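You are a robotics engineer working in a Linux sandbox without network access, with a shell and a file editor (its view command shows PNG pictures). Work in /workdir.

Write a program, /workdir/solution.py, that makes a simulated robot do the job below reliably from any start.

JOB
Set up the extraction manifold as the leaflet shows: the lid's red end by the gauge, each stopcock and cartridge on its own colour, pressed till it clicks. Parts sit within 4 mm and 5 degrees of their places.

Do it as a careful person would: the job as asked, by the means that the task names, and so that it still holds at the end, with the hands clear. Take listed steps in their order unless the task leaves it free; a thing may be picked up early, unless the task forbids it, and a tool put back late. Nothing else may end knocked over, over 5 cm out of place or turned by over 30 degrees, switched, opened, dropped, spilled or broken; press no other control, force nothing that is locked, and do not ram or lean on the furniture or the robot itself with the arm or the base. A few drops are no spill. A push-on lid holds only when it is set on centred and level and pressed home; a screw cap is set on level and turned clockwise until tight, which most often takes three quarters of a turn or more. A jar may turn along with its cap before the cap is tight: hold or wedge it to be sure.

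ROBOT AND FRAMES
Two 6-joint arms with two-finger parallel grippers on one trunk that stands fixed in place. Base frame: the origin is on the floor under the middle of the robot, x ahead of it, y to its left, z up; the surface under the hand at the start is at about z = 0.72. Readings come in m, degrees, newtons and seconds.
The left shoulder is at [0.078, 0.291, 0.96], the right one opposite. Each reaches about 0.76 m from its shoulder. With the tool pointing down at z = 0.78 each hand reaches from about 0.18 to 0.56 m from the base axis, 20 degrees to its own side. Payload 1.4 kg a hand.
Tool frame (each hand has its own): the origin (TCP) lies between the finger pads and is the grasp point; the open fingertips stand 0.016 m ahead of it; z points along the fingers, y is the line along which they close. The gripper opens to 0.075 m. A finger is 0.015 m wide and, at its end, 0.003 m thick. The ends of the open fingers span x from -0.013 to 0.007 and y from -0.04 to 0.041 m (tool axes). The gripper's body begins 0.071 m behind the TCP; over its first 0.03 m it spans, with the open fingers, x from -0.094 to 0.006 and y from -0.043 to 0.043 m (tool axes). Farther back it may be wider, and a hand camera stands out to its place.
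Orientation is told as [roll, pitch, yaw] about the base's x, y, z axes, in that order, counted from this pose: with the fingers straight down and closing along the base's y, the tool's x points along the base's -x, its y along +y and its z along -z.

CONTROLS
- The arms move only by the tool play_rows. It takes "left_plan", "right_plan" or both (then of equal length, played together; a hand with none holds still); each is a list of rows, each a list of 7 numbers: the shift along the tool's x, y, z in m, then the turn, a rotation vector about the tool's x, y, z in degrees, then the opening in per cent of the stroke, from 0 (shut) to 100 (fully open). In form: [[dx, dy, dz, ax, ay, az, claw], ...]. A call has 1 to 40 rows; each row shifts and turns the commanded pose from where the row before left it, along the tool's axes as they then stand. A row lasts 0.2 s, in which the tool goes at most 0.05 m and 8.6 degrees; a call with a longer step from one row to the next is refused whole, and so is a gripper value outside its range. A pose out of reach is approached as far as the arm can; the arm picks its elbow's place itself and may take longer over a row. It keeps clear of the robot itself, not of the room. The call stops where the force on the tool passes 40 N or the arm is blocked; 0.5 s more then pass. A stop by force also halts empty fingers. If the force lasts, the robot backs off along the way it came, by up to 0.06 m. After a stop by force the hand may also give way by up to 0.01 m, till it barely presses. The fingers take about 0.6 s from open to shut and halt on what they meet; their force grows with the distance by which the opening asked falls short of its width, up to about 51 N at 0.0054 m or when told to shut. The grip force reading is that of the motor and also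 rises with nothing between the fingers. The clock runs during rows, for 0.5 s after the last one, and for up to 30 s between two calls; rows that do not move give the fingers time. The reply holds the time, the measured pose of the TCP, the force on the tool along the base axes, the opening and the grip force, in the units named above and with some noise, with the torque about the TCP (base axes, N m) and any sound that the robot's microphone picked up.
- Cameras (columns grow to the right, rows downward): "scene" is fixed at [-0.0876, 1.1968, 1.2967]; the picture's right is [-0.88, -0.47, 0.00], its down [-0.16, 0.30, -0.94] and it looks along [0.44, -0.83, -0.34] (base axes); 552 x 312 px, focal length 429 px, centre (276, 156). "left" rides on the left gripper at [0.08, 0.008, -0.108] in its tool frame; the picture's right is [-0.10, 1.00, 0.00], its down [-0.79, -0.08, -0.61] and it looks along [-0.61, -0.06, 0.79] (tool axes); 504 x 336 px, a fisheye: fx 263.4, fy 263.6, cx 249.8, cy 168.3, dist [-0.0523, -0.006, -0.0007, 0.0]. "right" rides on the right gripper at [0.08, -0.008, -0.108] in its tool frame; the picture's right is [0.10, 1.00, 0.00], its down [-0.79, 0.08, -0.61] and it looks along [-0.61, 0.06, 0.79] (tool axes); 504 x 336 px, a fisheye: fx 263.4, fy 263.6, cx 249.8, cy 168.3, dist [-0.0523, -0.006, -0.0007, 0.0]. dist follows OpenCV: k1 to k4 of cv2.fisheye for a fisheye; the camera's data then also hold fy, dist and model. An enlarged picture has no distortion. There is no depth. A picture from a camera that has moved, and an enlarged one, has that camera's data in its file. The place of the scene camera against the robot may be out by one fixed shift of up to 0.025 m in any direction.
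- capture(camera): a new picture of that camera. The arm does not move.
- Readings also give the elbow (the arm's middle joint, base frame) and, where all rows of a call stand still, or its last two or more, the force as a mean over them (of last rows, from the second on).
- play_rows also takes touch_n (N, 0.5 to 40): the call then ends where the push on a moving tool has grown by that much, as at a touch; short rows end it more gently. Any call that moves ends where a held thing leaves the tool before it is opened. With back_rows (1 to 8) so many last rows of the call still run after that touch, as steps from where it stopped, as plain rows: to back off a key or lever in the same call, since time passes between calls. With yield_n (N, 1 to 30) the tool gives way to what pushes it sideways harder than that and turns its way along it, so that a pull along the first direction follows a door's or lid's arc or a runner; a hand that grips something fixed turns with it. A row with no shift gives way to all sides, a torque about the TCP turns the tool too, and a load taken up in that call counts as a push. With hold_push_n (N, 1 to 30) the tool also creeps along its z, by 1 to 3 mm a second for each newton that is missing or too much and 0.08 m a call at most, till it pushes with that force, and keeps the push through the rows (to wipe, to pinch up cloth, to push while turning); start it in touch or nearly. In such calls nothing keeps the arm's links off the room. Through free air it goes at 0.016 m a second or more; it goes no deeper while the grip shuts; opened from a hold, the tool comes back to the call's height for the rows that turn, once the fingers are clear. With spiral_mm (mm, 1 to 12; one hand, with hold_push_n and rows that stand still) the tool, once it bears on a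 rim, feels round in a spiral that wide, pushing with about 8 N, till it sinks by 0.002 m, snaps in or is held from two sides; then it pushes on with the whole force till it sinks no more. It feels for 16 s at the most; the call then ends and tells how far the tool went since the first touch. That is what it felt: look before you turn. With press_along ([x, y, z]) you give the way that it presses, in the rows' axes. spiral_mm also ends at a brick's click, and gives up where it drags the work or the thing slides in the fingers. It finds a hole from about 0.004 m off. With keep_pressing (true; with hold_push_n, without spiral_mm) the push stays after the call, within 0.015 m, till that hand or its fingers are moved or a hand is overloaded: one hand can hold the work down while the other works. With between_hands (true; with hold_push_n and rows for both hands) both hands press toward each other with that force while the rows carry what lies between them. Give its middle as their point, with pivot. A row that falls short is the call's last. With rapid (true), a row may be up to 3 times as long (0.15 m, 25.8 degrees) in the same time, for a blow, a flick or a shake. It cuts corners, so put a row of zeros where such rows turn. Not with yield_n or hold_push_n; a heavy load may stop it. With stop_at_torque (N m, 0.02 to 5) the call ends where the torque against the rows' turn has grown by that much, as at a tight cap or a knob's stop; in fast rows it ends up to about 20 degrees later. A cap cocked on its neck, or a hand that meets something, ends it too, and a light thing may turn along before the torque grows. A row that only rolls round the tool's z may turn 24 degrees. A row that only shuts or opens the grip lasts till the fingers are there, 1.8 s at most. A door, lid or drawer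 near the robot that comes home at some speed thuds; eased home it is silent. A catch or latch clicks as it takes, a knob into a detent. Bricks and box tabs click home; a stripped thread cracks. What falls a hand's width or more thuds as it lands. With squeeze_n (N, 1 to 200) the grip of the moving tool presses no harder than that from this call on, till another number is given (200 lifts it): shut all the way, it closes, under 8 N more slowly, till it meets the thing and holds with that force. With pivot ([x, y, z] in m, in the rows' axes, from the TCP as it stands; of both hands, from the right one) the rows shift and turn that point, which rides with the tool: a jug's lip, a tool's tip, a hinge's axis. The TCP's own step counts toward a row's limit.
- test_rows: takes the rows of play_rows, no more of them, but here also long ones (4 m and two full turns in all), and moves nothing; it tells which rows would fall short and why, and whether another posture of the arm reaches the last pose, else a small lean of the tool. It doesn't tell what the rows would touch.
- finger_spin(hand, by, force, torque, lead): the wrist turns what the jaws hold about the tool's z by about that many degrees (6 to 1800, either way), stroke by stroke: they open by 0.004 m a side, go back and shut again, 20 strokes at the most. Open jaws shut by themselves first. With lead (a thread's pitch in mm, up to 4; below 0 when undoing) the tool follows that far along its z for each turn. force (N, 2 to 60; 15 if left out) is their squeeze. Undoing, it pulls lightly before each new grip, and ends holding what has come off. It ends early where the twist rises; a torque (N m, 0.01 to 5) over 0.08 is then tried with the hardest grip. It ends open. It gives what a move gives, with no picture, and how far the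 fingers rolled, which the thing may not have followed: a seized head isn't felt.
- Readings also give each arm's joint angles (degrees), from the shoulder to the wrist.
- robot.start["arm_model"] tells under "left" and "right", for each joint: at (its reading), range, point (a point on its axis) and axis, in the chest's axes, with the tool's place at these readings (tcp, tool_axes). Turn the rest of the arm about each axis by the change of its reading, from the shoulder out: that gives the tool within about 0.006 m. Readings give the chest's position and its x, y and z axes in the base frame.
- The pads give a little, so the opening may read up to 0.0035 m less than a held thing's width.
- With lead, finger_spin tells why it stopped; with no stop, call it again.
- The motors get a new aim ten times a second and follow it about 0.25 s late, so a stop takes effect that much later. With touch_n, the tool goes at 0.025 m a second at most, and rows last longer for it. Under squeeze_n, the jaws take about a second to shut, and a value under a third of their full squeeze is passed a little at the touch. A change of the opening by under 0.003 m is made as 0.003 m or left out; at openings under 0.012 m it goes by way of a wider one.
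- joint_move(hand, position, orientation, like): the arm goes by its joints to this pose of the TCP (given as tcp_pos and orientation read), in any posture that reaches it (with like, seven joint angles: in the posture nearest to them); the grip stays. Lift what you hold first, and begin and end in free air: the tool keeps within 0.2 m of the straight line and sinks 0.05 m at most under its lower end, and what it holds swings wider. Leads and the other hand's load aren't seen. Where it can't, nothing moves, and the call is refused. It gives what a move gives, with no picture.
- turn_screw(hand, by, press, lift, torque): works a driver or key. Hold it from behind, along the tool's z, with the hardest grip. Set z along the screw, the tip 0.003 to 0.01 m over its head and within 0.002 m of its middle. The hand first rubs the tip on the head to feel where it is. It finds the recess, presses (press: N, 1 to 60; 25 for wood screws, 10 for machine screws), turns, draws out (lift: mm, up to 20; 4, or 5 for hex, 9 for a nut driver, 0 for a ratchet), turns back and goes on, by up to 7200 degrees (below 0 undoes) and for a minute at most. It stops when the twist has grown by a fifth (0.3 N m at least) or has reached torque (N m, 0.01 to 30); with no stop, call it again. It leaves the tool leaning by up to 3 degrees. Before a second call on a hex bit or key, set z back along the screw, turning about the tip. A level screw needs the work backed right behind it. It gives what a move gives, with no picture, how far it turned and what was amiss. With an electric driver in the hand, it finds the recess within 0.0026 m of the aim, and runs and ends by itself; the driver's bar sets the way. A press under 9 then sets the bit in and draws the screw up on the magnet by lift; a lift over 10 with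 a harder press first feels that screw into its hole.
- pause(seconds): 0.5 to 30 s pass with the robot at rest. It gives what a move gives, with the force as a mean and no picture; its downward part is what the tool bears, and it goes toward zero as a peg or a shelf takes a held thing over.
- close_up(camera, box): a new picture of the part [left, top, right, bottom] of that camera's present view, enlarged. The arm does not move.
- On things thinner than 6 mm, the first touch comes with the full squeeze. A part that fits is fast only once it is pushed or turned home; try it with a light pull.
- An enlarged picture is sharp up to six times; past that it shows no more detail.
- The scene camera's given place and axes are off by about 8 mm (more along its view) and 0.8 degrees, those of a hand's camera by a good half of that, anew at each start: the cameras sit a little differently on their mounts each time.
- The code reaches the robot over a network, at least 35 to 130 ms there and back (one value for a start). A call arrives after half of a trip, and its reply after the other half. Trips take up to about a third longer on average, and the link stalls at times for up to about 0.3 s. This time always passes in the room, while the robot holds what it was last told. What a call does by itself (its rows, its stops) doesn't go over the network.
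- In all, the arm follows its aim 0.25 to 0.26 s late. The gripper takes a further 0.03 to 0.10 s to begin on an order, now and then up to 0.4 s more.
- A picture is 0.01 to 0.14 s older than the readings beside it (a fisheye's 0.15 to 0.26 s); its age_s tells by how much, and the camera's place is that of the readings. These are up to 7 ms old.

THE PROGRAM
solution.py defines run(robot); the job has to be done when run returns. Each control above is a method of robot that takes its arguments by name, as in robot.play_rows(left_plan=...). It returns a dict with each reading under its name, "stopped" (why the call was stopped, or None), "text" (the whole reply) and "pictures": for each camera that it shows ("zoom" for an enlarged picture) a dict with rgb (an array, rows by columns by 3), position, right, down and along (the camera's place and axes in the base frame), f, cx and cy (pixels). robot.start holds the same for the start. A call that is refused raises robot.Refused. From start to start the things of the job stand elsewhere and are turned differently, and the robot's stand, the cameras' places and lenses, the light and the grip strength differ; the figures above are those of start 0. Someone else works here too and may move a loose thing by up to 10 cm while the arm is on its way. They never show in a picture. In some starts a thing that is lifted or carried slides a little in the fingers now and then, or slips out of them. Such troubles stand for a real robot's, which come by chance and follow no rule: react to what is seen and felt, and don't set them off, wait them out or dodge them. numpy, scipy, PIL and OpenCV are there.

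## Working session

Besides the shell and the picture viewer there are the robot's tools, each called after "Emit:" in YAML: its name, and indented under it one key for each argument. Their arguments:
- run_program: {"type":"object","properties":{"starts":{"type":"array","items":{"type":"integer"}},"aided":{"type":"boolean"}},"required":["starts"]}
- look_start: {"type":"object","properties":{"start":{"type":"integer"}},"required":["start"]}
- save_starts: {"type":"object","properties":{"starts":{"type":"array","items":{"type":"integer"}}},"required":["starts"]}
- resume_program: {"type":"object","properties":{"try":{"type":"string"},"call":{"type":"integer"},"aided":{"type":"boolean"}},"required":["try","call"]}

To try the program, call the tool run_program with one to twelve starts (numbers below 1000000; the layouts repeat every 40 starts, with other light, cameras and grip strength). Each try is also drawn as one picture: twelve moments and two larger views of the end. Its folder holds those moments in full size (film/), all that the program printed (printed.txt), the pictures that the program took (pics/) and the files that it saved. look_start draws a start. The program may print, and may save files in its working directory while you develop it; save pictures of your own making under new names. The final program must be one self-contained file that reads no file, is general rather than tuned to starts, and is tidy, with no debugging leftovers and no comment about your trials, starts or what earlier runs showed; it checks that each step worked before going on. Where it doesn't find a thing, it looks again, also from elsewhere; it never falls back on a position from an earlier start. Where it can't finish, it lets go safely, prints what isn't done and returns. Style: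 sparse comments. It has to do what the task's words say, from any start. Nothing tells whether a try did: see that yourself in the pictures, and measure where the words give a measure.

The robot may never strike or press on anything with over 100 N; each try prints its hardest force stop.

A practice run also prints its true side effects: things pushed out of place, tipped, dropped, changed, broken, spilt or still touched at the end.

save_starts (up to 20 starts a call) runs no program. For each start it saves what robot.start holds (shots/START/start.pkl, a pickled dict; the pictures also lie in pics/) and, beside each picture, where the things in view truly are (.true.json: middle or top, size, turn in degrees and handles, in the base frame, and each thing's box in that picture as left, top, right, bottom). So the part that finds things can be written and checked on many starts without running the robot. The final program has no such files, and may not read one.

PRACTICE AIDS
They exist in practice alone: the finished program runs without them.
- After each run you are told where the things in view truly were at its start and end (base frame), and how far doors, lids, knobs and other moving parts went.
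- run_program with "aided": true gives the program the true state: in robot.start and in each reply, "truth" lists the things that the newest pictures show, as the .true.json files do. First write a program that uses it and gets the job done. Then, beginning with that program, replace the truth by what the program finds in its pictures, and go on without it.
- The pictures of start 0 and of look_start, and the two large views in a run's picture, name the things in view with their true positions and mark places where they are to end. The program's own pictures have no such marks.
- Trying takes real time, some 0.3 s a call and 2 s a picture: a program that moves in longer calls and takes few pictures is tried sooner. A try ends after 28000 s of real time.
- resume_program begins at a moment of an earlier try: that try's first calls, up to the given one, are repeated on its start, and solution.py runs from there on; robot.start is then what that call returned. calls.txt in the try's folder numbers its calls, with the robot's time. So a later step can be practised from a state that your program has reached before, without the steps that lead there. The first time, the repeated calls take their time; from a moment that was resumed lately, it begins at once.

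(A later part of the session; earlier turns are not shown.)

```bash
cd /workdir && cat src/10_base.py src/20_arm.py
```

```text
"""Sets up the extraction manifold: carrier, vials, lid, stopcocks, cartridges."""
import math
import os
from contextlib import suppress
from copy import copy
from dataclasses import dataclass, field, replace
from functools import cache, cached_property
from itertools import combinations, product

os.environ.setdefault("OPENBLAS_NUM_THREADS", "1")

import cv2
import numpy as np
from numpy.linalg import inv

cv2.setNumThreads(1)

DEG = math.pi / 180
EX, EY, EZ = np.eye(3)
TABLE = 0.72
SIDES = {"left": 1, "right": -1}


class Failed(Exception):
    """A step did not work out."""


class Stuck(Failed):
    """There is no point in trying the step again just now."""


# ---------------------------------------------------------------- geometry

def norm(v):
    return np.sqrt((np.asarray(v) ** 2).sum(-1))


def unit(v):
    return np.asarray(v) / (norm(v)[..., None] + 1e-12)


def cross(a, b):
    a, b = np.asarray(a), np.asarray(b)
    return np.stack([a[..., 1] * b[..., 2] - a[..., 2] * b[..., 1],
                     a[..., 2] * b[..., 0] - a[..., 0] * b[..., 2],
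                     a[..., 0] * b[..., 1] - a[..., 1] * b[..., 0]], -1)


def skew(v):
    return cross(np.eye(3), np.asarray(v)[..., None, :])


def wrap(angle):
    return (angle + math.pi) % (2 * math.pi) - math.pi


def turn(axis, angle):
    """Rotation about axis 0, 1 or 2; the angle may be an array."""
    i, j = (axis + 1) % 3, (axis + 2) % 3
    R = np.zeros(np.shape(angle) + (3, 3))
    R[..., axis, axis] = 1
    R[..., i, i] = R[..., j, j] = np.cos(angle)
    R[..., j, i] = np.sin(angle)
    R[..., i, j] = -R[..., j, i]
    return R


def rot(vector):
    K, angle = skew(vector), norm(vector)[..., None, None] / math.pi
    return np.eye(3) + np.sinc(angle) * K + np.sinc(angle / 2) ** 2 / 2 * K @ K


def rotvec(R):
    v = np.array([R[2, 1] - R[1, 2], R[0, 2] - R[2, 0], R[1, 0] - R[0, 1]]) / 2
    sine, cosine = norm(v), (np.trace(R) - 1) / 2
    if sine < 1e-4 and cosine < 0:
        return cv2.Rodrigues(np.ascontiguousarray(R))[0].ravel()
    return v * (math.atan2(sine, cosine) / (sine + 1e-15))


def pose(R=None, p=(0, 0, 0)):
    R, p = np.eye(3) if R is None else R, np.asarray(p, float)
    T = np.zeros(np.broadcast_shapes(R.shape[:-2], p.shape[:-1]) + (4, 4))
    T[..., :3, :3], T[..., :3, 3], T[..., 3, 3] = R, p, 1
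    return T


def flat(x, y, z, yaw):
    return pose(turn(2, yaw), (x, y, z))


def apply(T, points):
    return np.asarray(points) @ T[:3, :3].T + T[:3, 3]


def shifted(T, shift):
    return pose(T[..., :3, :3], T[..., :3, 3] + shift)


def turned(T, vector, about):
    R = rot(vector)
    return pose(R @ T[:3, :3], about + R @ (T[:3, 3] - about))


def motion(twist, about):
    """The rigid motion with this shift of a point and this turn round it."""
    R = rot(twist[..., 3:])
    return pose(R, about + twist[..., :3] - R @ about)


def twist_of(change, about):
    return np.r_[apply(change, about) - about, rotvec(change[:3, :3])]


def yaw_of(T):
    return math.atan2(T[1, 0], T[0, 0])


def spin_between(a, b):
    """How far pose b is turned from pose a about its own z."""
    return yaw_of(a[:3, :3].T @ b[:3, :3])


def heading(angle):
    return np.array([math.cos(angle), math.sin(angle), 0.0])


def frame_along(z, x_hint):
    z = unit(z)
    x = unit(x_hint - z * (z @ x_hint))
    return np.stack([x, cross(z, x), z], 1)


# -------------------------------------------------------------- kinematics

DOWN = np.diag([-1.0, 1.0, -1.0])
WRIST_TO_TCP = np.array([0.044, 0.0, 0.16626])
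UPPER_ARM, FOREARM, WRIST_LINK = 0.26412, (-0.0601, 0.24503), 0.07422
LOW = np.array([-148, -88, 2, -88, 2, -118]) * DEG
HIGH = np.array([173, 118, 175, 88, 178, 118]) * DEG
STIFFNESS = np.array([80, 80, 80, 10, 10, 10.0])
# A finger's outline in the tool's x and z, with its thickness there.
FINGER = [(0.0055, 0.016, 0.002), (-0.009, 0.016, 0.002), (0.006, -0.012, 0.0065), (-0.032, -0.012, 0.0065),
          (0.006, -0.052, 0.022), (-0.064, -0.052, 0.022)]
LINK_MASS = np.array([1.4, 1.0, 0.45, 0.4, 0.7])


def shoulder(side):
    return np.array([0.06, 0.3 * SIDES[side], 0.96])


def chain(side, q):
    """Joint origins, joint axes and tool pose; q may be a stack of postures."""
    s, q = SIDES[side], np.asarray(q)
    R1 = turn(2, -s * q[..., 0])
    R2, R3, R4 = (R1 @ turn(1, q[..., 1:k].sum(-1)) for k in (2, 3, 4))
    R6 = R4 @ turn(0, -s * (q[..., 4] - math.pi / 2)) @ turn(2, -s * q[..., 5])
    p1 = shoulder(side) + 0 * R1[..., 0]
    p2 = p1 + 0.0199 * R1[..., 0]
    p3 = p2 + UPPER_ARM * R2[..., 2]
    p4 = p3 + FOREARM[0] * R3[..., 0] + FOREARM[1] * R3[..., 2]
    p5 = p4 + WRIST_LINK * R4[..., 2]
    origins = np.stack([p1, p2, p3, p4, p5, p5], -2)
    axes = np.stack([-s * R1[..., 2], R1[..., 1], R1[..., 1], R1[..., 1],
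                     -s * R4[..., 0], -s * R6[..., 2]], -2)
    return origins, axes, pose(R6, p5 + R6 @ WRIST_TO_TCP)


def fk(side, q):
    return chain(side, q)[2]


def ik(side, T):
    """Joint angles for tool poses, and their slack (rad) to limits and singular postures."""
    s, R = SIDES[side], T[..., :3, :3]
    w = T[..., :3, 3] - R @ WRIST_TO_TCP - shoulder(side)
    azimuth = np.arctan2(w[..., 1], w[..., 0])
    L = turn(2, -azimuth) @ R
    lean = -np.arcsin(np.clip(L[..., 1, 2], -1, 1))
    pitch = np.arctan2(L[..., 0, 2], L[..., 2, 2]) % (2 * math.pi)
    M = turn(0, -lean) @ turn(1, -pitch) @ L
    r = np.hypot(w[..., 0], w[..., 1]) - 0.0199 - WRIST_LINK * np.sin(pitch)
    z = w[..., 2] - WRIST_LINK * np.cos(pitch)
    fore = math.hypot(*FOREARM)
    c = (r * r + z * z - UPPER_ARM ** 2 - fore ** 2) / (2 * UPPER_ARM * fore)
    bend = np.arccos(np.clip(c, -1, math.cos(9 * DEG)))
    q2 = np.arctan2(r, z) - np.arctan2(fore * np.sin(bend), UPPER_ARM + fore * np.cos(bend))
    q3 = bend + math.atan2(-FOREARM[0], FOREARM[1])
    q = np.stack([-s * azimuth, q2, q3, pitch - q2 - q3, math.pi / 2 - s * lean,
                  -s * np.arctan2(M[..., 1, 0], M[..., 0, 0])], -1)
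    slack = np.minimum(np.minimum(q - LOW, HIGH - q).min(-1), 72 * DEG - abs(lean))
    return q, np.minimum(slack, (np.arccos(np.clip(c, -1, 1)) - 12 * DEG) / 2 - np.maximum(c - 1, 0))


def jacobian(side, q, point=(0, 0, 0)):
    """Rows: velocity of a point given in the tool frame, then angular velocity."""
    origins, axes, T = chain(side, q)
    point = T[..., :3, 3] + T[..., :3, :3] @ point
    return np.swapaxes(np.concatenate([cross(axes, point[..., None, :] - origins), axes], -1), -1, -2)


def gravity_torque(side, q):
    origins, axes, T = chain(side, q)
    wrist, ahead = origins[..., 4, :], T[..., :3, 2]
    centres = np.stack([(origins[..., k, :] + origins[..., k + 1, :]) / 2 for k in (1, 2, 3)]
                       + [wrist + 0.02 * ahead, wrist + 0.075 * ahead + 0.005 * T[..., :3, 0]], -2)
    borne = LINK_MASS * (np.arange(1, 6) >= np.arange(6)[:, None])
    lever = borne @ centres - borne.sum(1)[:, None] * origins
    return (cross(lever, -9.81 * EZ) * axes).sum(-1)


# ------------------------------------------------------------------ the arms

SAG = np.array([0, 0.05, 0.07, 0.2, 0.3, 0]) * DEG
LASH = np.array([0.12, 0.05, 0.03, 0.07, 0.1, 0.16]) * DEG
LOADED_LASH = np.array([0, 0.04, 0.0, 0.13, 0.08, 0.07]) * DEG
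DRAG = np.array([0.3, 0.3, 0.4, 0.55, 0.72, 0.52]) * DEG
DRAG_PER_NM = np.array([0, 0.11, 0.11, 0.45, 0.3, 0]) * DEG
# How far a nudge of each joint tends to go wrong: going on, and turning back.
SCATTER = np.array([[0.06, 0.2, 0.2, 0.06, 0.06, 0.07], [0.2, 0.35, 0.35, 0.14, 0.14, 0.15]]) * DEG
NUDGES = [list(joints) for count in range(1, 6) for joints in combinations((0, 2, 3, 4, 5), count)]
STROKE = 0.075
LEAN = turned(np.eye(4), (0, -1.1 * DEG, 0), np.array([0.28, 0, TABLE]))


def read_pose(reply, side):
    roll, pitch, yaw = np.array(reply[side + "_orientation"]) * DEG
    return pose(turn(2, yaw) @ turn(1, pitch) @ turn(0, roll) @ DOWN, reply[side + "_tcp_pos"])


class Arm:
    """One soft arm. Callers deal in true poses; offsets, sag and friction are made up for here."""

    def __init__(self, robot, side):
        self.robot, self.side = robot, side
        self.offset, self.base, self.bias = np.zeros(6), LEAN, np.zeros(3)
        self.claw, self.way = 100.0, np.zeros(6)
        self.held, self.grasp, self.width, self.weight, self.clicked = None, np.eye(4), 0.0, 0.0, False
        # Lag of each joint behind its command: (drag + drag per N m * load) * way + bias.
        self.lag = np.stack([DRAG, DRAG_PER_NM, np.zeros(6)], 1)
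        self.lag_cov = np.array([np.diag([0.25 * DEG, 0.3 * k + 1e-6, 0.3 * DEG]) ** 2 for k in DRAG_PER_NM])
        self.read(robot.start)
        self.other, self.adrift = None, True
        self.aim, self.aim_pose = self.motor, read_pose(robot.start, side)
        picture = robot.start["pictures"][side]
        self.mount = inv(read_pose(robot.start, side)) @ picture_pose(picture)
        self.lens, self.cast = Lens(picture), np.ones(3, np.float32)

    # -- where it is

    def read(self, reply):
        self.reply, side = reply, self.side
        q = np.array(reply[side + "_joint angles"])[[0, 1, 3, 4, 5, 6]] * DEG
        J = jacobian(side, q)[:3]
        miss = np.array(reply[side + "_tcp_pos"]) - fk(side, q)[:3, 3]
        self.motor = q + J.T @ np.linalg.solve(J @ J.T + 0.05 * np.eye(3), miss)
        self.gap = reply[side + "_finger_gap"]
        self.clicked |= "snap" in reply["text"] or "click" in reply["text"]
        self.correct(0)

    def correct(self, shift):
        """Takes note that hereabouts the tool is off by this much."""
        self.base, self.bias = shifted(self.base, shift), self.bias + shift
        if self.held:
            self.held.pose = self.tool @ inv(self.grasp)

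    def anchor(self):
        """At the start and after a stop the command isn't known exactly, so it is set anew."""
        q = self.motor if self.motor[2] > 20 * DEG else ik(self.side, fk(self.side, self.motor))[0]
        self.aim = q + self.lead(q, 0 * self.way)
        self.aim_pose = fk(self.side, self.aim)
        R = self.aim_pose[:3, :3] @ DOWN
        angles = np.arctan2((R[2, 1], -R[2, 0], R[1, 0]), (R[2, 2], norm(R[:2, 0]), R[0, 0])) / DEG
        with suppress(self.robot.Refused):
            self.read(self.robot.joint_move(hand=self.side, position=self.aim_pose[:3, 3].tolist(), orientation=angles.tolist(),
                                            like=np.insert(q / DEG, 2, 0).tolist()))
            self.adrift = bool(self.reply["stopped"])
        note("anchored", self.side, not self.adrift, (self.aim - self.motor) / DEG)

    def wind(self, q, way):
        """How far the links stand from the motors."""
        torque = gravity_torque(self.side, q)
        return self.offset + SAG * torque + LOADED_LASH * np.tanh(torque / 0.05) - LASH * way

    @property
    def q(self):
        return self.motor + self.wind(self.motor, self.way)

    @property
    def tool(self):
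        return self.fk(self.q)

    def fk(self, q):
        return self.base @ fk(self.side, q)

    def ik(self, T):
        return ik(self.side, inv(self.base) @ T)

    def jacobian(self, q, point):
        return np.kron(np.eye(2), self.base[:3, :3]) @ jacobian(self.side, q, point)

    # -- what it holds

    def hold(self, thing, place):
        self.held, thing.pose, self.grasp = thing, place, inv(place) @ self.tool

    @property
    def tip(self):
        """The held thing's lower end in the tool frame."""
        return inv(self.grasp)[:3, 3]

    @property
    def emptied(self):
        return self.claw == 0 and self.gap < max(self.width - 0.005, 0.0012)

    def tool_for(self, station, height):
        return shifted(station.pose, height * EZ) @ self.grasp

    def set_gap(self, gap):
        self.claw = float(np.clip(100 * gap / STROKE, 0, 100))

    def grip(self, gap, rows):
        self.set_gap(gap)
        self.send([self.aim] * rows)

    # -- friction

    def _lag_terms(self, q, way):
        load = abs(gravity_torque(self.side, q))
        return np.stack([way, way * load, np.ones_like(load)], -1)

    def lead(self, q, way):
        """How far the command must lie beyond the motors to move them this way."""
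        borne = self.weight * self.jacobian(q, self.tip)[..., 2, :] / STIFFNESS if self.weight else 0
        return (self._lag_terms(q, way) * self.lag).sum(-1) + borne

    def command(self, q, way):
        return q - self.wind(q, way) + self.lead(q, way)

    @property
    def stray(self):
        """How the present lag differs from the expected one."""
        return self.aim - self.motor - self.lead(self.motor, self.way)

    def learn(self, before):
        moved = (self.motor - before) * self.way > 0.3 * DEG
        terms, miss = self._lag_terms(self.motor, self.way), self.stray
        for j in np.flatnonzero(moved & (abs(miss) < 1.2 * DEG) & (not self.weight)):
            self.lag_cov[j][2, 2] += (0.03 * DEG) ** 2
            spread = self.lag_cov[j] @ terms[j]
            gain = spread / (terms[j] @ spread + (0.2 * DEG) ** 2)
            self.lag[j] += gain * miss[j]
            self.lag_cov[j] -= np.outer(gain, spread)

    def aims_for(self, path):
        """Commands that make the links follow these joint angles; joints that needn't move are eased."""
        path, ways = np.array(path), []
        here, way = self.q, self.way.copy()
        for k, q in enumerate(path):
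            soon = path[min(k + 2, len(path) - 1)] - here
            way = np.where(abs(soon) > 0.1 * DEG, np.sign(soon), way)
            here = np.where((q - here) * way > 0, q, here)
            ways.append(way)
        still = (abs(path - self.q) <= 0.1 * DEG).all(0)
        slack = self.motor + self.lead(self.motor, 0 * way)
        eased = slack + np.clip((self.aim - slack) / 2, -DRAG, DRAG)
        self.way = way
        return np.where(still, eased, self.command(path, np.array(ways)))

    # -- moving

    def rows(self, aims):
        """Rows of play_rows that lead through these commanded joint angles."""
        rows, ahead = [], [np.clip(aim, LOW + [0, 0, 18 * DEG, 0, 0, 0], HIGH) for aim in aims]
        while ahead:
            T = fk(self.side, ahead[0])
            step = inv(self.aim_pose) @ T
            shift, spin = step[:3, 3], rotvec(step[:3, :3]) / DEG
            if norm(shift) > 0.049 or norm(spin) > 8.5:
                ahead.insert(0, (self.aim + ahead[0]) / 2)
            else:
                rows.append([*shift.tolist(), *spin.tolist(), self.claw])
                self.aim, self.aim_pose = ahead.pop(0), T
        return rows

    def send(self, aims):
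        note_aims(self, aims)
        if abs(np.diff([self.aim, *aims], axis=0)).max() > 30 * DEG:
            raise Failed("a pose is out of the arm's reach")
        return play({self: self.rows(aims)})

    def follow(self, path, free=True):
        before = self.motor
        stopped = self.send(self.aims_for([*path, path[-1]]))
        if free and not stopped:
            self.learn(before)
        return stopped

    def joint_path(self, goal, start, pace):
        T = fk(self.side, np.linspace(start, goal, 9))
        steps = inv(T[:-1]) @ T[1:]
        need = max(norm(steps[:, :3, 3]).max() / 0.04, max(norm(rotvec(s[:3, :3])) for s in steps) / (7 * DEG))
        return list(np.linspace(start, goal, int(8 * need / pace) + 2)[1:])

    def glide(self, goal, step=0.01, free=True):
        """Moves the tool along a straight line."""
        start = self.tool
        twist = twist_of(goal @ inv(start), start[:3, 3])
        count = int(max(norm(twist[:3]) / step, norm(twist[3:]) / (4 * DEG))) + 1
        poses = motion(np.linspace(0, 1, count + 1)[1:, None] * twist, start[:3, 3]) @ start
        return self.follow(self.ik(poses)[0], free)

    def rise(self, height, step=0.008, free=False):
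        return self.glide(shifted(self.tool, height * EZ), step, free)

    def swung(self, q, point, height):
        """The posture in which the shoulder alone has brought a point of the tool to this height."""
        q = q.copy()
        for _ in range(3):
            q[1] += (height - apply(self.fk(q), point)[2]) / self.jacobian(q, point)[2, 1]
        return q

    def above(self, goal, point, height):
        return self.swung(self.ik(goal)[0], point, apply(goal, point)[2] + height)

    def dip(self, point, height):
        """Moves the shoulder alone, so that the tool keeps to a known arc however the joint sticks."""
        count = int(abs(apply(self.tool, point)[2] - height) / 0.005) + 1
        return self.follow(np.linspace(self.q, self.swung(self.q, point, height), count + 1)[1:], False)

    def settle(self, point, height):
        for _ in range(2):
            if abs(apply(self.tool, point)[2] - height) > 0.0012:
                self.nudge(self.swung(self.q, point, height) - self.q)

    def take_aim(self, goal, point, within, turn_within, tries=5):
        """Nudges as few joints as will do, till a dip would bring a point of the tool to its place in the goal.

        Returns how far the point has been moved."""
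        start = apply(self.tool, point)
        scale = np.r_[within, within, 0.006, np.ones(3) * turn_within]
        for tried in range(tries + 1):
            q = self.swung(self.q, point, apply(goal, point)[2])
            T, J = self.fk(q), self.jacobian(q, point)
            miss = twist_of(goal @ inv(T), apply(T, point)) / scale
            effect = (J - np.outer(J[:, 1] * (1, 1, 0, 1, 1, 1), J[2] / J[2, 1])) / scale[:, None]
            least, change = miss @ miss, np.zeros(6)
            if norm((miss * scale)[:3]) > 0.04 or norm((miss * scale)[3:]) > 25 * DEG:
                raise Failed("the hand is far from its aim")
            if tried == tries or norm(miss[:2]) < 1 and norm(miss[3:]) < 1.5:
                break
            for joints in NUDGES:
                step = np.zeros(6)
                step[joints] = np.linalg.lstsq(effect[:, joints], miss, rcond=None)[0]
                scatter = np.where(step * self.way > 0, *SCATTER) * (step != 0) * norm(effect.T)
                cost = norm(effect @ step - miss) ** 2 + scatter @ scatter * (0.3 if tried < 2 else 1)
                if cost < least and abs(step).max() < 12 * DEG:
                    least, change = cost, step
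            if not change.any():
                break
            note_nudge(self, miss * scale, change)
            self.nudge(change)
        note("aimed", tried, 1000 * (miss * scale)[:2], (miss * scale)[3:] / DEG)
        return norm(apply(self.tool, point) - start)

    def nudge(self, change):
        way = np.where(change == 0, self.way, np.sign(change))
        spare = np.where(way == self.way, np.clip(self.stray * way, -0.1 * DEG, 0.5 * DEG), 0) * way
        aim = np.where(change == 0, self.aim, self.command(self.q + change, way) + spare)
        self.way = way
        self.send([aim] * 2)

    def press(self, goal, push, at, rows=3, keen=1):
        """Makes for a pose, with a push at a point of the tool that grows over the rows; if keen, against the joints' friction."""
        q = self.ik(goal)[0]
        self.way = np.where(abs(q - self.q) > 0.1 * DEG, np.sign(q - self.q), self.way)
        aim = self.command(q, keen * self.way) + push @ self.jacobian(q, at)[:3] / STIFFNESS
        return self.send([*np.linspace(self.aim, aim, rows + 1)[1:], aim])

    def urge(self, way, length, most):
        """Steps the fingertips along this way, pushing as hard as that takes up to the most; returns how far they got."""
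        start, gone, push, risen = self.tool, 0.0, 0.0, 0.0
        for _ in range(16):
            if gone < length and push <= most:
                self.press(shifted(start, (gone + 0.005) * way - risen * EZ), push * (way - 0.25 * EZ), PADS, 2)
                moved = apply(self.tool, PADS) - apply(start, PADS)
                note("urged", push, 1000 * moved @ way, 1000 * moved[2])
                push = push + 1.5 if moved @ way < gone + 0.002 else max(push - 1.5, 0)
                gone, risen = moved @ way, np.clip(risen + 0.7 * moved[2], -0.004, 0.008)
        return gone


def play(plans):
    """Plays the rows of one or both arms; tells why they were stopped, if they were."""
    one, length = next(iter(plans)), max(len(rows) for rows in plans.values())
    for first in range(0, length, 40):
        count = min(40, length - first)
        reply = one.robot.play_rows(**{arm.side + "_plan": (rows[first:] + [[0] * 6 + [arm.claw]] * count)[:count]
                                       for arm, rows in plans.items()})
        for arm in one, one.other:
            arm.read(reply)
            arm.adrift |= bool(reply["stopped"]) or f"{arm.side} hand out of reach" in reply["text"]
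        note_reply(reply, plans)
        for arm in one, one.other:
            if arm.adrift and (reply["stopped"] or first + count == length):
                arm.anchor()
        for arm in plans:
            if arm.held and arm.emptied:
                raise Failed(f"the {arm.held.kind} left the fingers")
        if reply["stopped"]:
            return reply["stopped"]
    return None
```

```bash
cd /workdir && cat mock.py t51.py src/90_dev.py t109.py
```

```text
# kinematic stand-in for the robot: checks logic and planning only
from dev import *
import sol_dev as M
class Robot:
    class Refused(Exception): pass
    def __init__(s,job):
        s.job=job; s.T={a.side:a.aim_pose.copy() for a in job.arms}; s.t=0; s.pics=0; s.calls=0; s.gap={k:.075 for k in SIDES}; s.text=''
        s.q={a.side:a.motor.copy() for a in job.arms}; s.rng=np.random.default_rng(0)
    def reply(s):
        r={'stopped':None,'text':s.text,'time_s':s.t}; s.text=''
        for k,q in s.q.items():
            r[k+'_joint angles']=np.insert(q,2,0)/DEG; r[k+'_tcp_pos']=fk(k,q)[:3,3]; r[k+'_finger_gap']=s.gap[k]; r[k+'_ft_force']=np.zeros(3)
        return r
    def play_rows(s,left_plan=None,right_plan=None,**k):
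        for a,p in zip(s.job.arms,(left_plan,right_plan)):
            if p:
                assert len(p)<=40
                for r in p:
                    assert norm(r[:3])<=.05 and norm(r[3:6])<=8.6
                    s.T[a.side]=s.T[a.side]@pose(rot(np.array(r[3:6])*DEG),r[:3])
                    aim=ik(a.side,s.T[a.side])[0]; q=s.q[a.side]
                    aim=aim-(a.weight*a.jacobian(q,a.tip)[2]/STIFFNESS if a.weight else 0)
                    F=DRAG+DRAG_PER_NM*abs(gravity_torque(a.side,q))
                    s.q[a.side]=np.where(abs(aim-q)>F+.02*DEG,aim-np.sign(aim-q)*(F-s.rng.random(6)*SCATTER[0]),q)
                    q=s.q[a.side]; low=lambda:apply(a.fk(q+a.wind(q,a.way)),TIP_CORNERS)[:,2].min()-TABLE+.0005
                    if low()<0: q[1]-=low()/a.jacobian(q,PADS)[2,1]
                if abs(ik(a.side,s.T[a.side])[0]-a.aim).max()>.01 and len(p)<40: M.note('TROUBLE',f'DESYNC {a.side} {(a.aim/DEG).round()} {(ik(a.side,s.T[a.side])[0]/DEG).round()}')
                s.gap[a.side]=p[-1][6]*.00075 or a.width; n=len(p)
        s.t+=.2*n+.6; s.calls+=1; return s.reply()
def job_for(s,quiet=True):
    B=bench(s); J=Job.__new__(Job); J.__dict__.update(B.__dict__)
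    for a,q in zip(J.arms,(SURVEY[-1],SURVEY[0])): a.motor=q.copy(); a.aim=q.copy(); a.aim_pose=fk(a.side,q); a.gap=.075; a.adrift=False
    R=J.robot=Robot(J)
    for a in J.arms: a.robot=R
    class V:
        def __init__(v,arm): v.arm=arm; v.pose=np.eye(4)
        def moved(v,c): return v
    def zoom(arm,*a): R.pics+=1; return V(arm)
    J.zoom=zoom
    M.fit_all=lambda groups,priors,views,*a,**k: [Fit(replace(g[0]),np.eye(4),[np.ones(100)],views) for g in groups]; M.best_roll=lambda t,*a:t
    M.note_lid=M.note_fit=M.note_checkpoint=M.note_nudge=lambda *a:None
    M.note_reply=lambda r,p:M.DEV.update(t=r['time_s'])
    def search(thing,holes=()): thing.lost=False; M.note('SEARCH')
    J.search=search
    def press(arm,goal,push,at,rows=3):
        if push[2]<-13: R.text='snap'
        return PRESS(arm,goal,0*push,at,rows)
    M.Arm.press=press
    M.Arm.urge=lambda arm,way,length,most: URGE(arm,way,0.006,most)*0
    if quiet: M.note=lambda *a:None
    return J
PRESS=Arm.press; URGE=Arm.urge
if __name__=='__main__':
    J=job_for(int(sys.argv[1]),False)
    [J.place(J.members(k)[3:4] or J.members(k)) for k in STEPS]; print(J.robot.pics,J.robot.calls,time.process_time())
from mock import *
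for s in map(int,sys.argv[1:]):
    J=job_for(s); out=[]; t0=time.process_time()
    def nt(*a):
        n=len(out)
        if a[0]=='==': out.append(' |'+''.join(w[0] for w in str(a[1]).split()))
        if a[0]=='leg': out.append(f" {a[1][0]}{a[2]:.0f}t{a[4]:.0f}")
        if a[0]=='seat' and a[1]>5: out.append(f" SEAT{a[1]:.0f}")
        if a[0]=='press' and a[1]==7: out.append(f"P{a[2]:.0f}")
        if a[0]=='shoved': out.append(f" SHOVE{a[2]*1000:.0f}")
        if a[0]=='STUCK': out.append("?")
        if a[0]=='TROUBLE' and out.count(f" [{a[1]}]")<2: out.append(f" [{a[1]}]")
    M.note=nt
    try:
        for k in STEPS: J.place(J.members(k))
        J.park()
    except Failed as e: out.append(f" FAILED {e}")
    print(s,f"t{J.robot.t:.0f} pics{J.robot.pics} cpu{time.process_time()-t0:.0f}",''.join(out)[:900],flush=True)
import pickle, time, traceback, glob, sys
np.set_printoptions(precision=2, suppress=True, linewidth=200)
DEV = dict(n=0, t=0.0, keys=None, calls=0, aims=None, log=None, last=[], t0=time.time())


def note(*a):
    line = " ".join([f"[{DEV['t']:.0f}]"] + [f"{x:.4g}" if isinstance(x, (float, np.floating)) else str(x) for x in a])
    DEV['last'] = DEV['last'][-1:] + [line]
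    print(line, file=DEV['log'] or sys.stdout, flush=True)


def note_aims(arm, aims):
    DEV['aims'] = dict(aim0=arm.aim, motor0=arm.motor, aims=np.array(aims), who=sys._getframe(2).f_code.co_name)


def note_nudge(arm, miss, change):
    note("  nudge", 1000 * miss[:2], miss[3:] / DEG, "by", change / DEG)


def note_leg(leg):
    note("leg", leg.arm.side, leg.cost, "tilt", tilt_of(leg.grasp) / DEG, 1000 * leg.grasp[:3, 3], f"w{leg.width} to", leg.station.host, leg.station.pose[:3, 3])


def note_reply(r, plans):
    DEV['t'] = r['time_s']
    if DEV['t'] > DEV.get('limit', 1e9):
        raise TimeoutError('limit')
    if DEV['keys'] is None:
        DEV['keys'] = {l.split(':')[0] for l in r['text'].splitlines()} | {s + '_mean force' for s in SIDES} | {'stops so far'}
    for l in r['text'].splitlines():
        if l.split(':')[0] not in DEV['keys'] and 'joints allow' not in l:
            note("SAYS", l)
    with open("moves.pkl", "ab") as f:
        for arm in plans:
            pickle.dump(dict(DEV['aims'] or {}, t=DEV['t'], side=arm.side, aim=arm.aim, motor=arm.motor, way=arm.way, weight=arm.weight, force=r[arm.side + '_ft_force'],
                             lead=arm.lead(arm.motor, arm.way), held=arm.held and arm.held.kind, stopped=r['stopped'], gap=arm.gap), f)
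    DEV['aims'] = None


def overlay(view, things, others):
    im = view.rgb.copy()
    for o in outlines_of(things, view, others, 0.002):
        for p, s in zip(o.pixels, o.scores()):
            cv2.circle(im, np.round(p * 8).astype(int), 7, (0, 255, 255) if s > 0.3 else (255, 0, 255), -1, cv2.LINE_AA, 3)
    return im


def plain(t):
    return dict(vars(t), host=None)


def note_fit(label, things, fits, others, extra=(), views=None):
    DEV['n'] += 1
    n, views = DEV['n'], views or fits[0].views
    for thing, found in zip(things, fits):
        new = found.thing
        note(f"fit{n}", label, thing, f"q{found.quality:.2f}", *[f"{s.mean():.2f}/{len(s)}" for s in found.scores if len(s) and len(views) > 1], 1000 * (new.centre - thing.centre),
             rotvec(new.pose[:3, :3] @ thing.pose[:3, :3].T) / DEG)
    data, shown = [], [f.thing for f in fits] + [t.moved(fits[-1].change) for t in extra]
    for i, v in enumerate(views):
        cv2.imwrite(f"f{n:03d}_{label}{i}.jpg", overlay(v, shown, others)[..., ::-1], [1, 85])
        data.append(dict(png=cv2.imencode(".png", v.rgb, [16, 1])[1], lens=vars(v.lens).copy(), side=v.arm.side, motor=v.motor, way=v.way, gap=v.gap, other_arm=v.other_arm,
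                         q=v.q, pose=v.pose, mount=v.arm.mount, cast=v.arm.cast, base=v.arm.base, offset=v.arm.offset))
    with open("fits.pkl", "ab") as f:
        pickle.dump(dict(n=n, t=DEV['t'], label=label, thing=[plain(t) for t in things], found=[plain(t) for t in shown], q=[f.quality for f in fits],
                         views=data, others=[plain(t) for t in others]), f)


def note_search(thing, found, views, others):
    note_fit("search", [thing], [found] if found else [], others, (), views) if views else note("no views")


def note_lid(label, job, lid, station):
    miss = twist_of(inv(station.pose) @ lid.pose, np.zeros(3))
    T = {t['name']: t for t in DEV.get('truth', [])}
    a, b = next((t for n, t in T.items() if 'tank' in n), None), next((t for n, t in T.items() if 'lid' in n), None)
    true = ""
    if a and b:
        d = (np.array(b['centre']) - a['centre']) @ turn(2, a['yaw'] * DEG)
        true = f"TRUE {1000 * d} z{b['centre'][2]} yaw {b['yaw'] - a['yaw']} tilt {b['tilt']} tank {a['centre']} {a['yaw']}"
    note("LID", label, 1000 * miss[:3], miss[3:] / DEG, true)


class Counted:
    def __init__(self, robot):
        self.robot, self.start, self.Refused = robot, robot.start, robot.Refused

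    def __getattr__(self, name):
        def call(**k):
            DEV['calls'] += 1
            r = getattr(self.robot, name)(**k)
            DEV['truth'] = list({t['name']: t for t in DEV.get('truth', []) + list(r.get('truth') or [])}.values())
            DEV['stamp'] = r.get('time_s', DEV.get('stamp'))
            return r
        return call


def note_checkpoint(job, label):
    r = job.robot.pause(seconds=0.5)
    for a in job.arms:
        a.read(r)
    ref = lambda t: t and job.things.index(t)
    state = dict(things=[dict(vars(t), host=ref(t.host)) for t in job.things], posts=[astuple(p) for p in job.posts], marks=job.marks, outline=job.outline, time=r['time_s'], calls=DEV['calls'],
                 arms=[{k: vars(v) if k == 'lens' else ref(v) if k == 'held' else v for k, v in vars(a).items() if k not in ('robot', 'reply', 'other')} for a in job.arms])
    pickle.dump(state, open(f"cp_{r['time_s']:.1f}.pkl", "wb"))
    note("CHECKPOINT", label, "call", DEV['calls'], f"cpu {time.process_time():.0f} wall {time.time() - DEV['t0']:.0f}")


def restore(robot, path=None):
    state = pickle.load(open(path or sorted(glob.glob(f"/workdir/runs/*_start{start_number()}*/cp_{robot.start['time_s']:.1f}.pkl"))[-1], "rb"))
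    job = Job.__new__(Job)
    job.robot, job.things, job.posts, job.arms = robot, [Thing(**t) for t in state['things']], [Solids(*p) for p in state['posts']], []
    job.shoved = []
    job.marks = state.get('marks', np.array([p.pose[0, :3, 3] + (p.size[0, 2] - 0.01) * EZ for p in job.posts]))
    job.outline = state.get('outline', cv2.convexHull(np.float32([t.corners[:, :2] for t in job.things]).reshape(-1, 2))[:, 0])
    for t in job.things:
        t.host = None if t.host is None else job.things[t.host]
    for d in state['arms']:
        a = Arm.__new__(Arm)
        a.__dict__.update(d, robot=robot, lens=Lens.__new__(Lens), held=None if d['held'] is None else job.things[d['held']])
        a.lens.__dict__.update(d['lens'])
        if robot:
            a.read(robot.start)
            a.anchor()
        job.arms.append(a)
    job.arms[0].other, job.arms[1].other = job.arms[::-1]
    DEV['calls'] = state['calls']
    return job


def start_number():
    import re
    return int(re.search(r"start(\d+)", os.getcwd()).group(1))


def dev_run(robot, steps):
    DEV['log'] = open("log.txt", "w")
    robot = Counted(robot)
    try:
        if robot.start['time_s'] > 1:
            job = restore(robot)
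        else:
            job = Job(robot)
            job.survey()
            note("things", len(job.things))
            note_checkpoint(job, "survey")
        steps(job)
    except Exception as e:
        traceback.print_exc(file=DEV['log'])
        print("EXC", repr(e), "after", DEV['last'][-1][:100])
    note("cpu", time.process_time())
from dev import *
cp=sorted(glob.glob(f'runs/022_start15/cp_*.pkl'),key=lambda s:float(s.split('_')[-1][:-4]))
J=restore(None,cp[-1])
t=J.the('cartridge',2); sp=J.space(t); p0=t.pose; r=J.the('cartridge rack')
for k in range(2):
    print([str(x) for x in J.racks_by(t,0.04)])
    p=plan_rack_shove(r,t,J.arms,J.space(r),J.space(t,r)); print(p and (p[1].side,p[2][:3,2:].T,p[3]))
    p=plan_shove(t,J.arms,sp)
    if p: t.pose=shifted(t.pose,p[3]*(p[4]-0.005))
```

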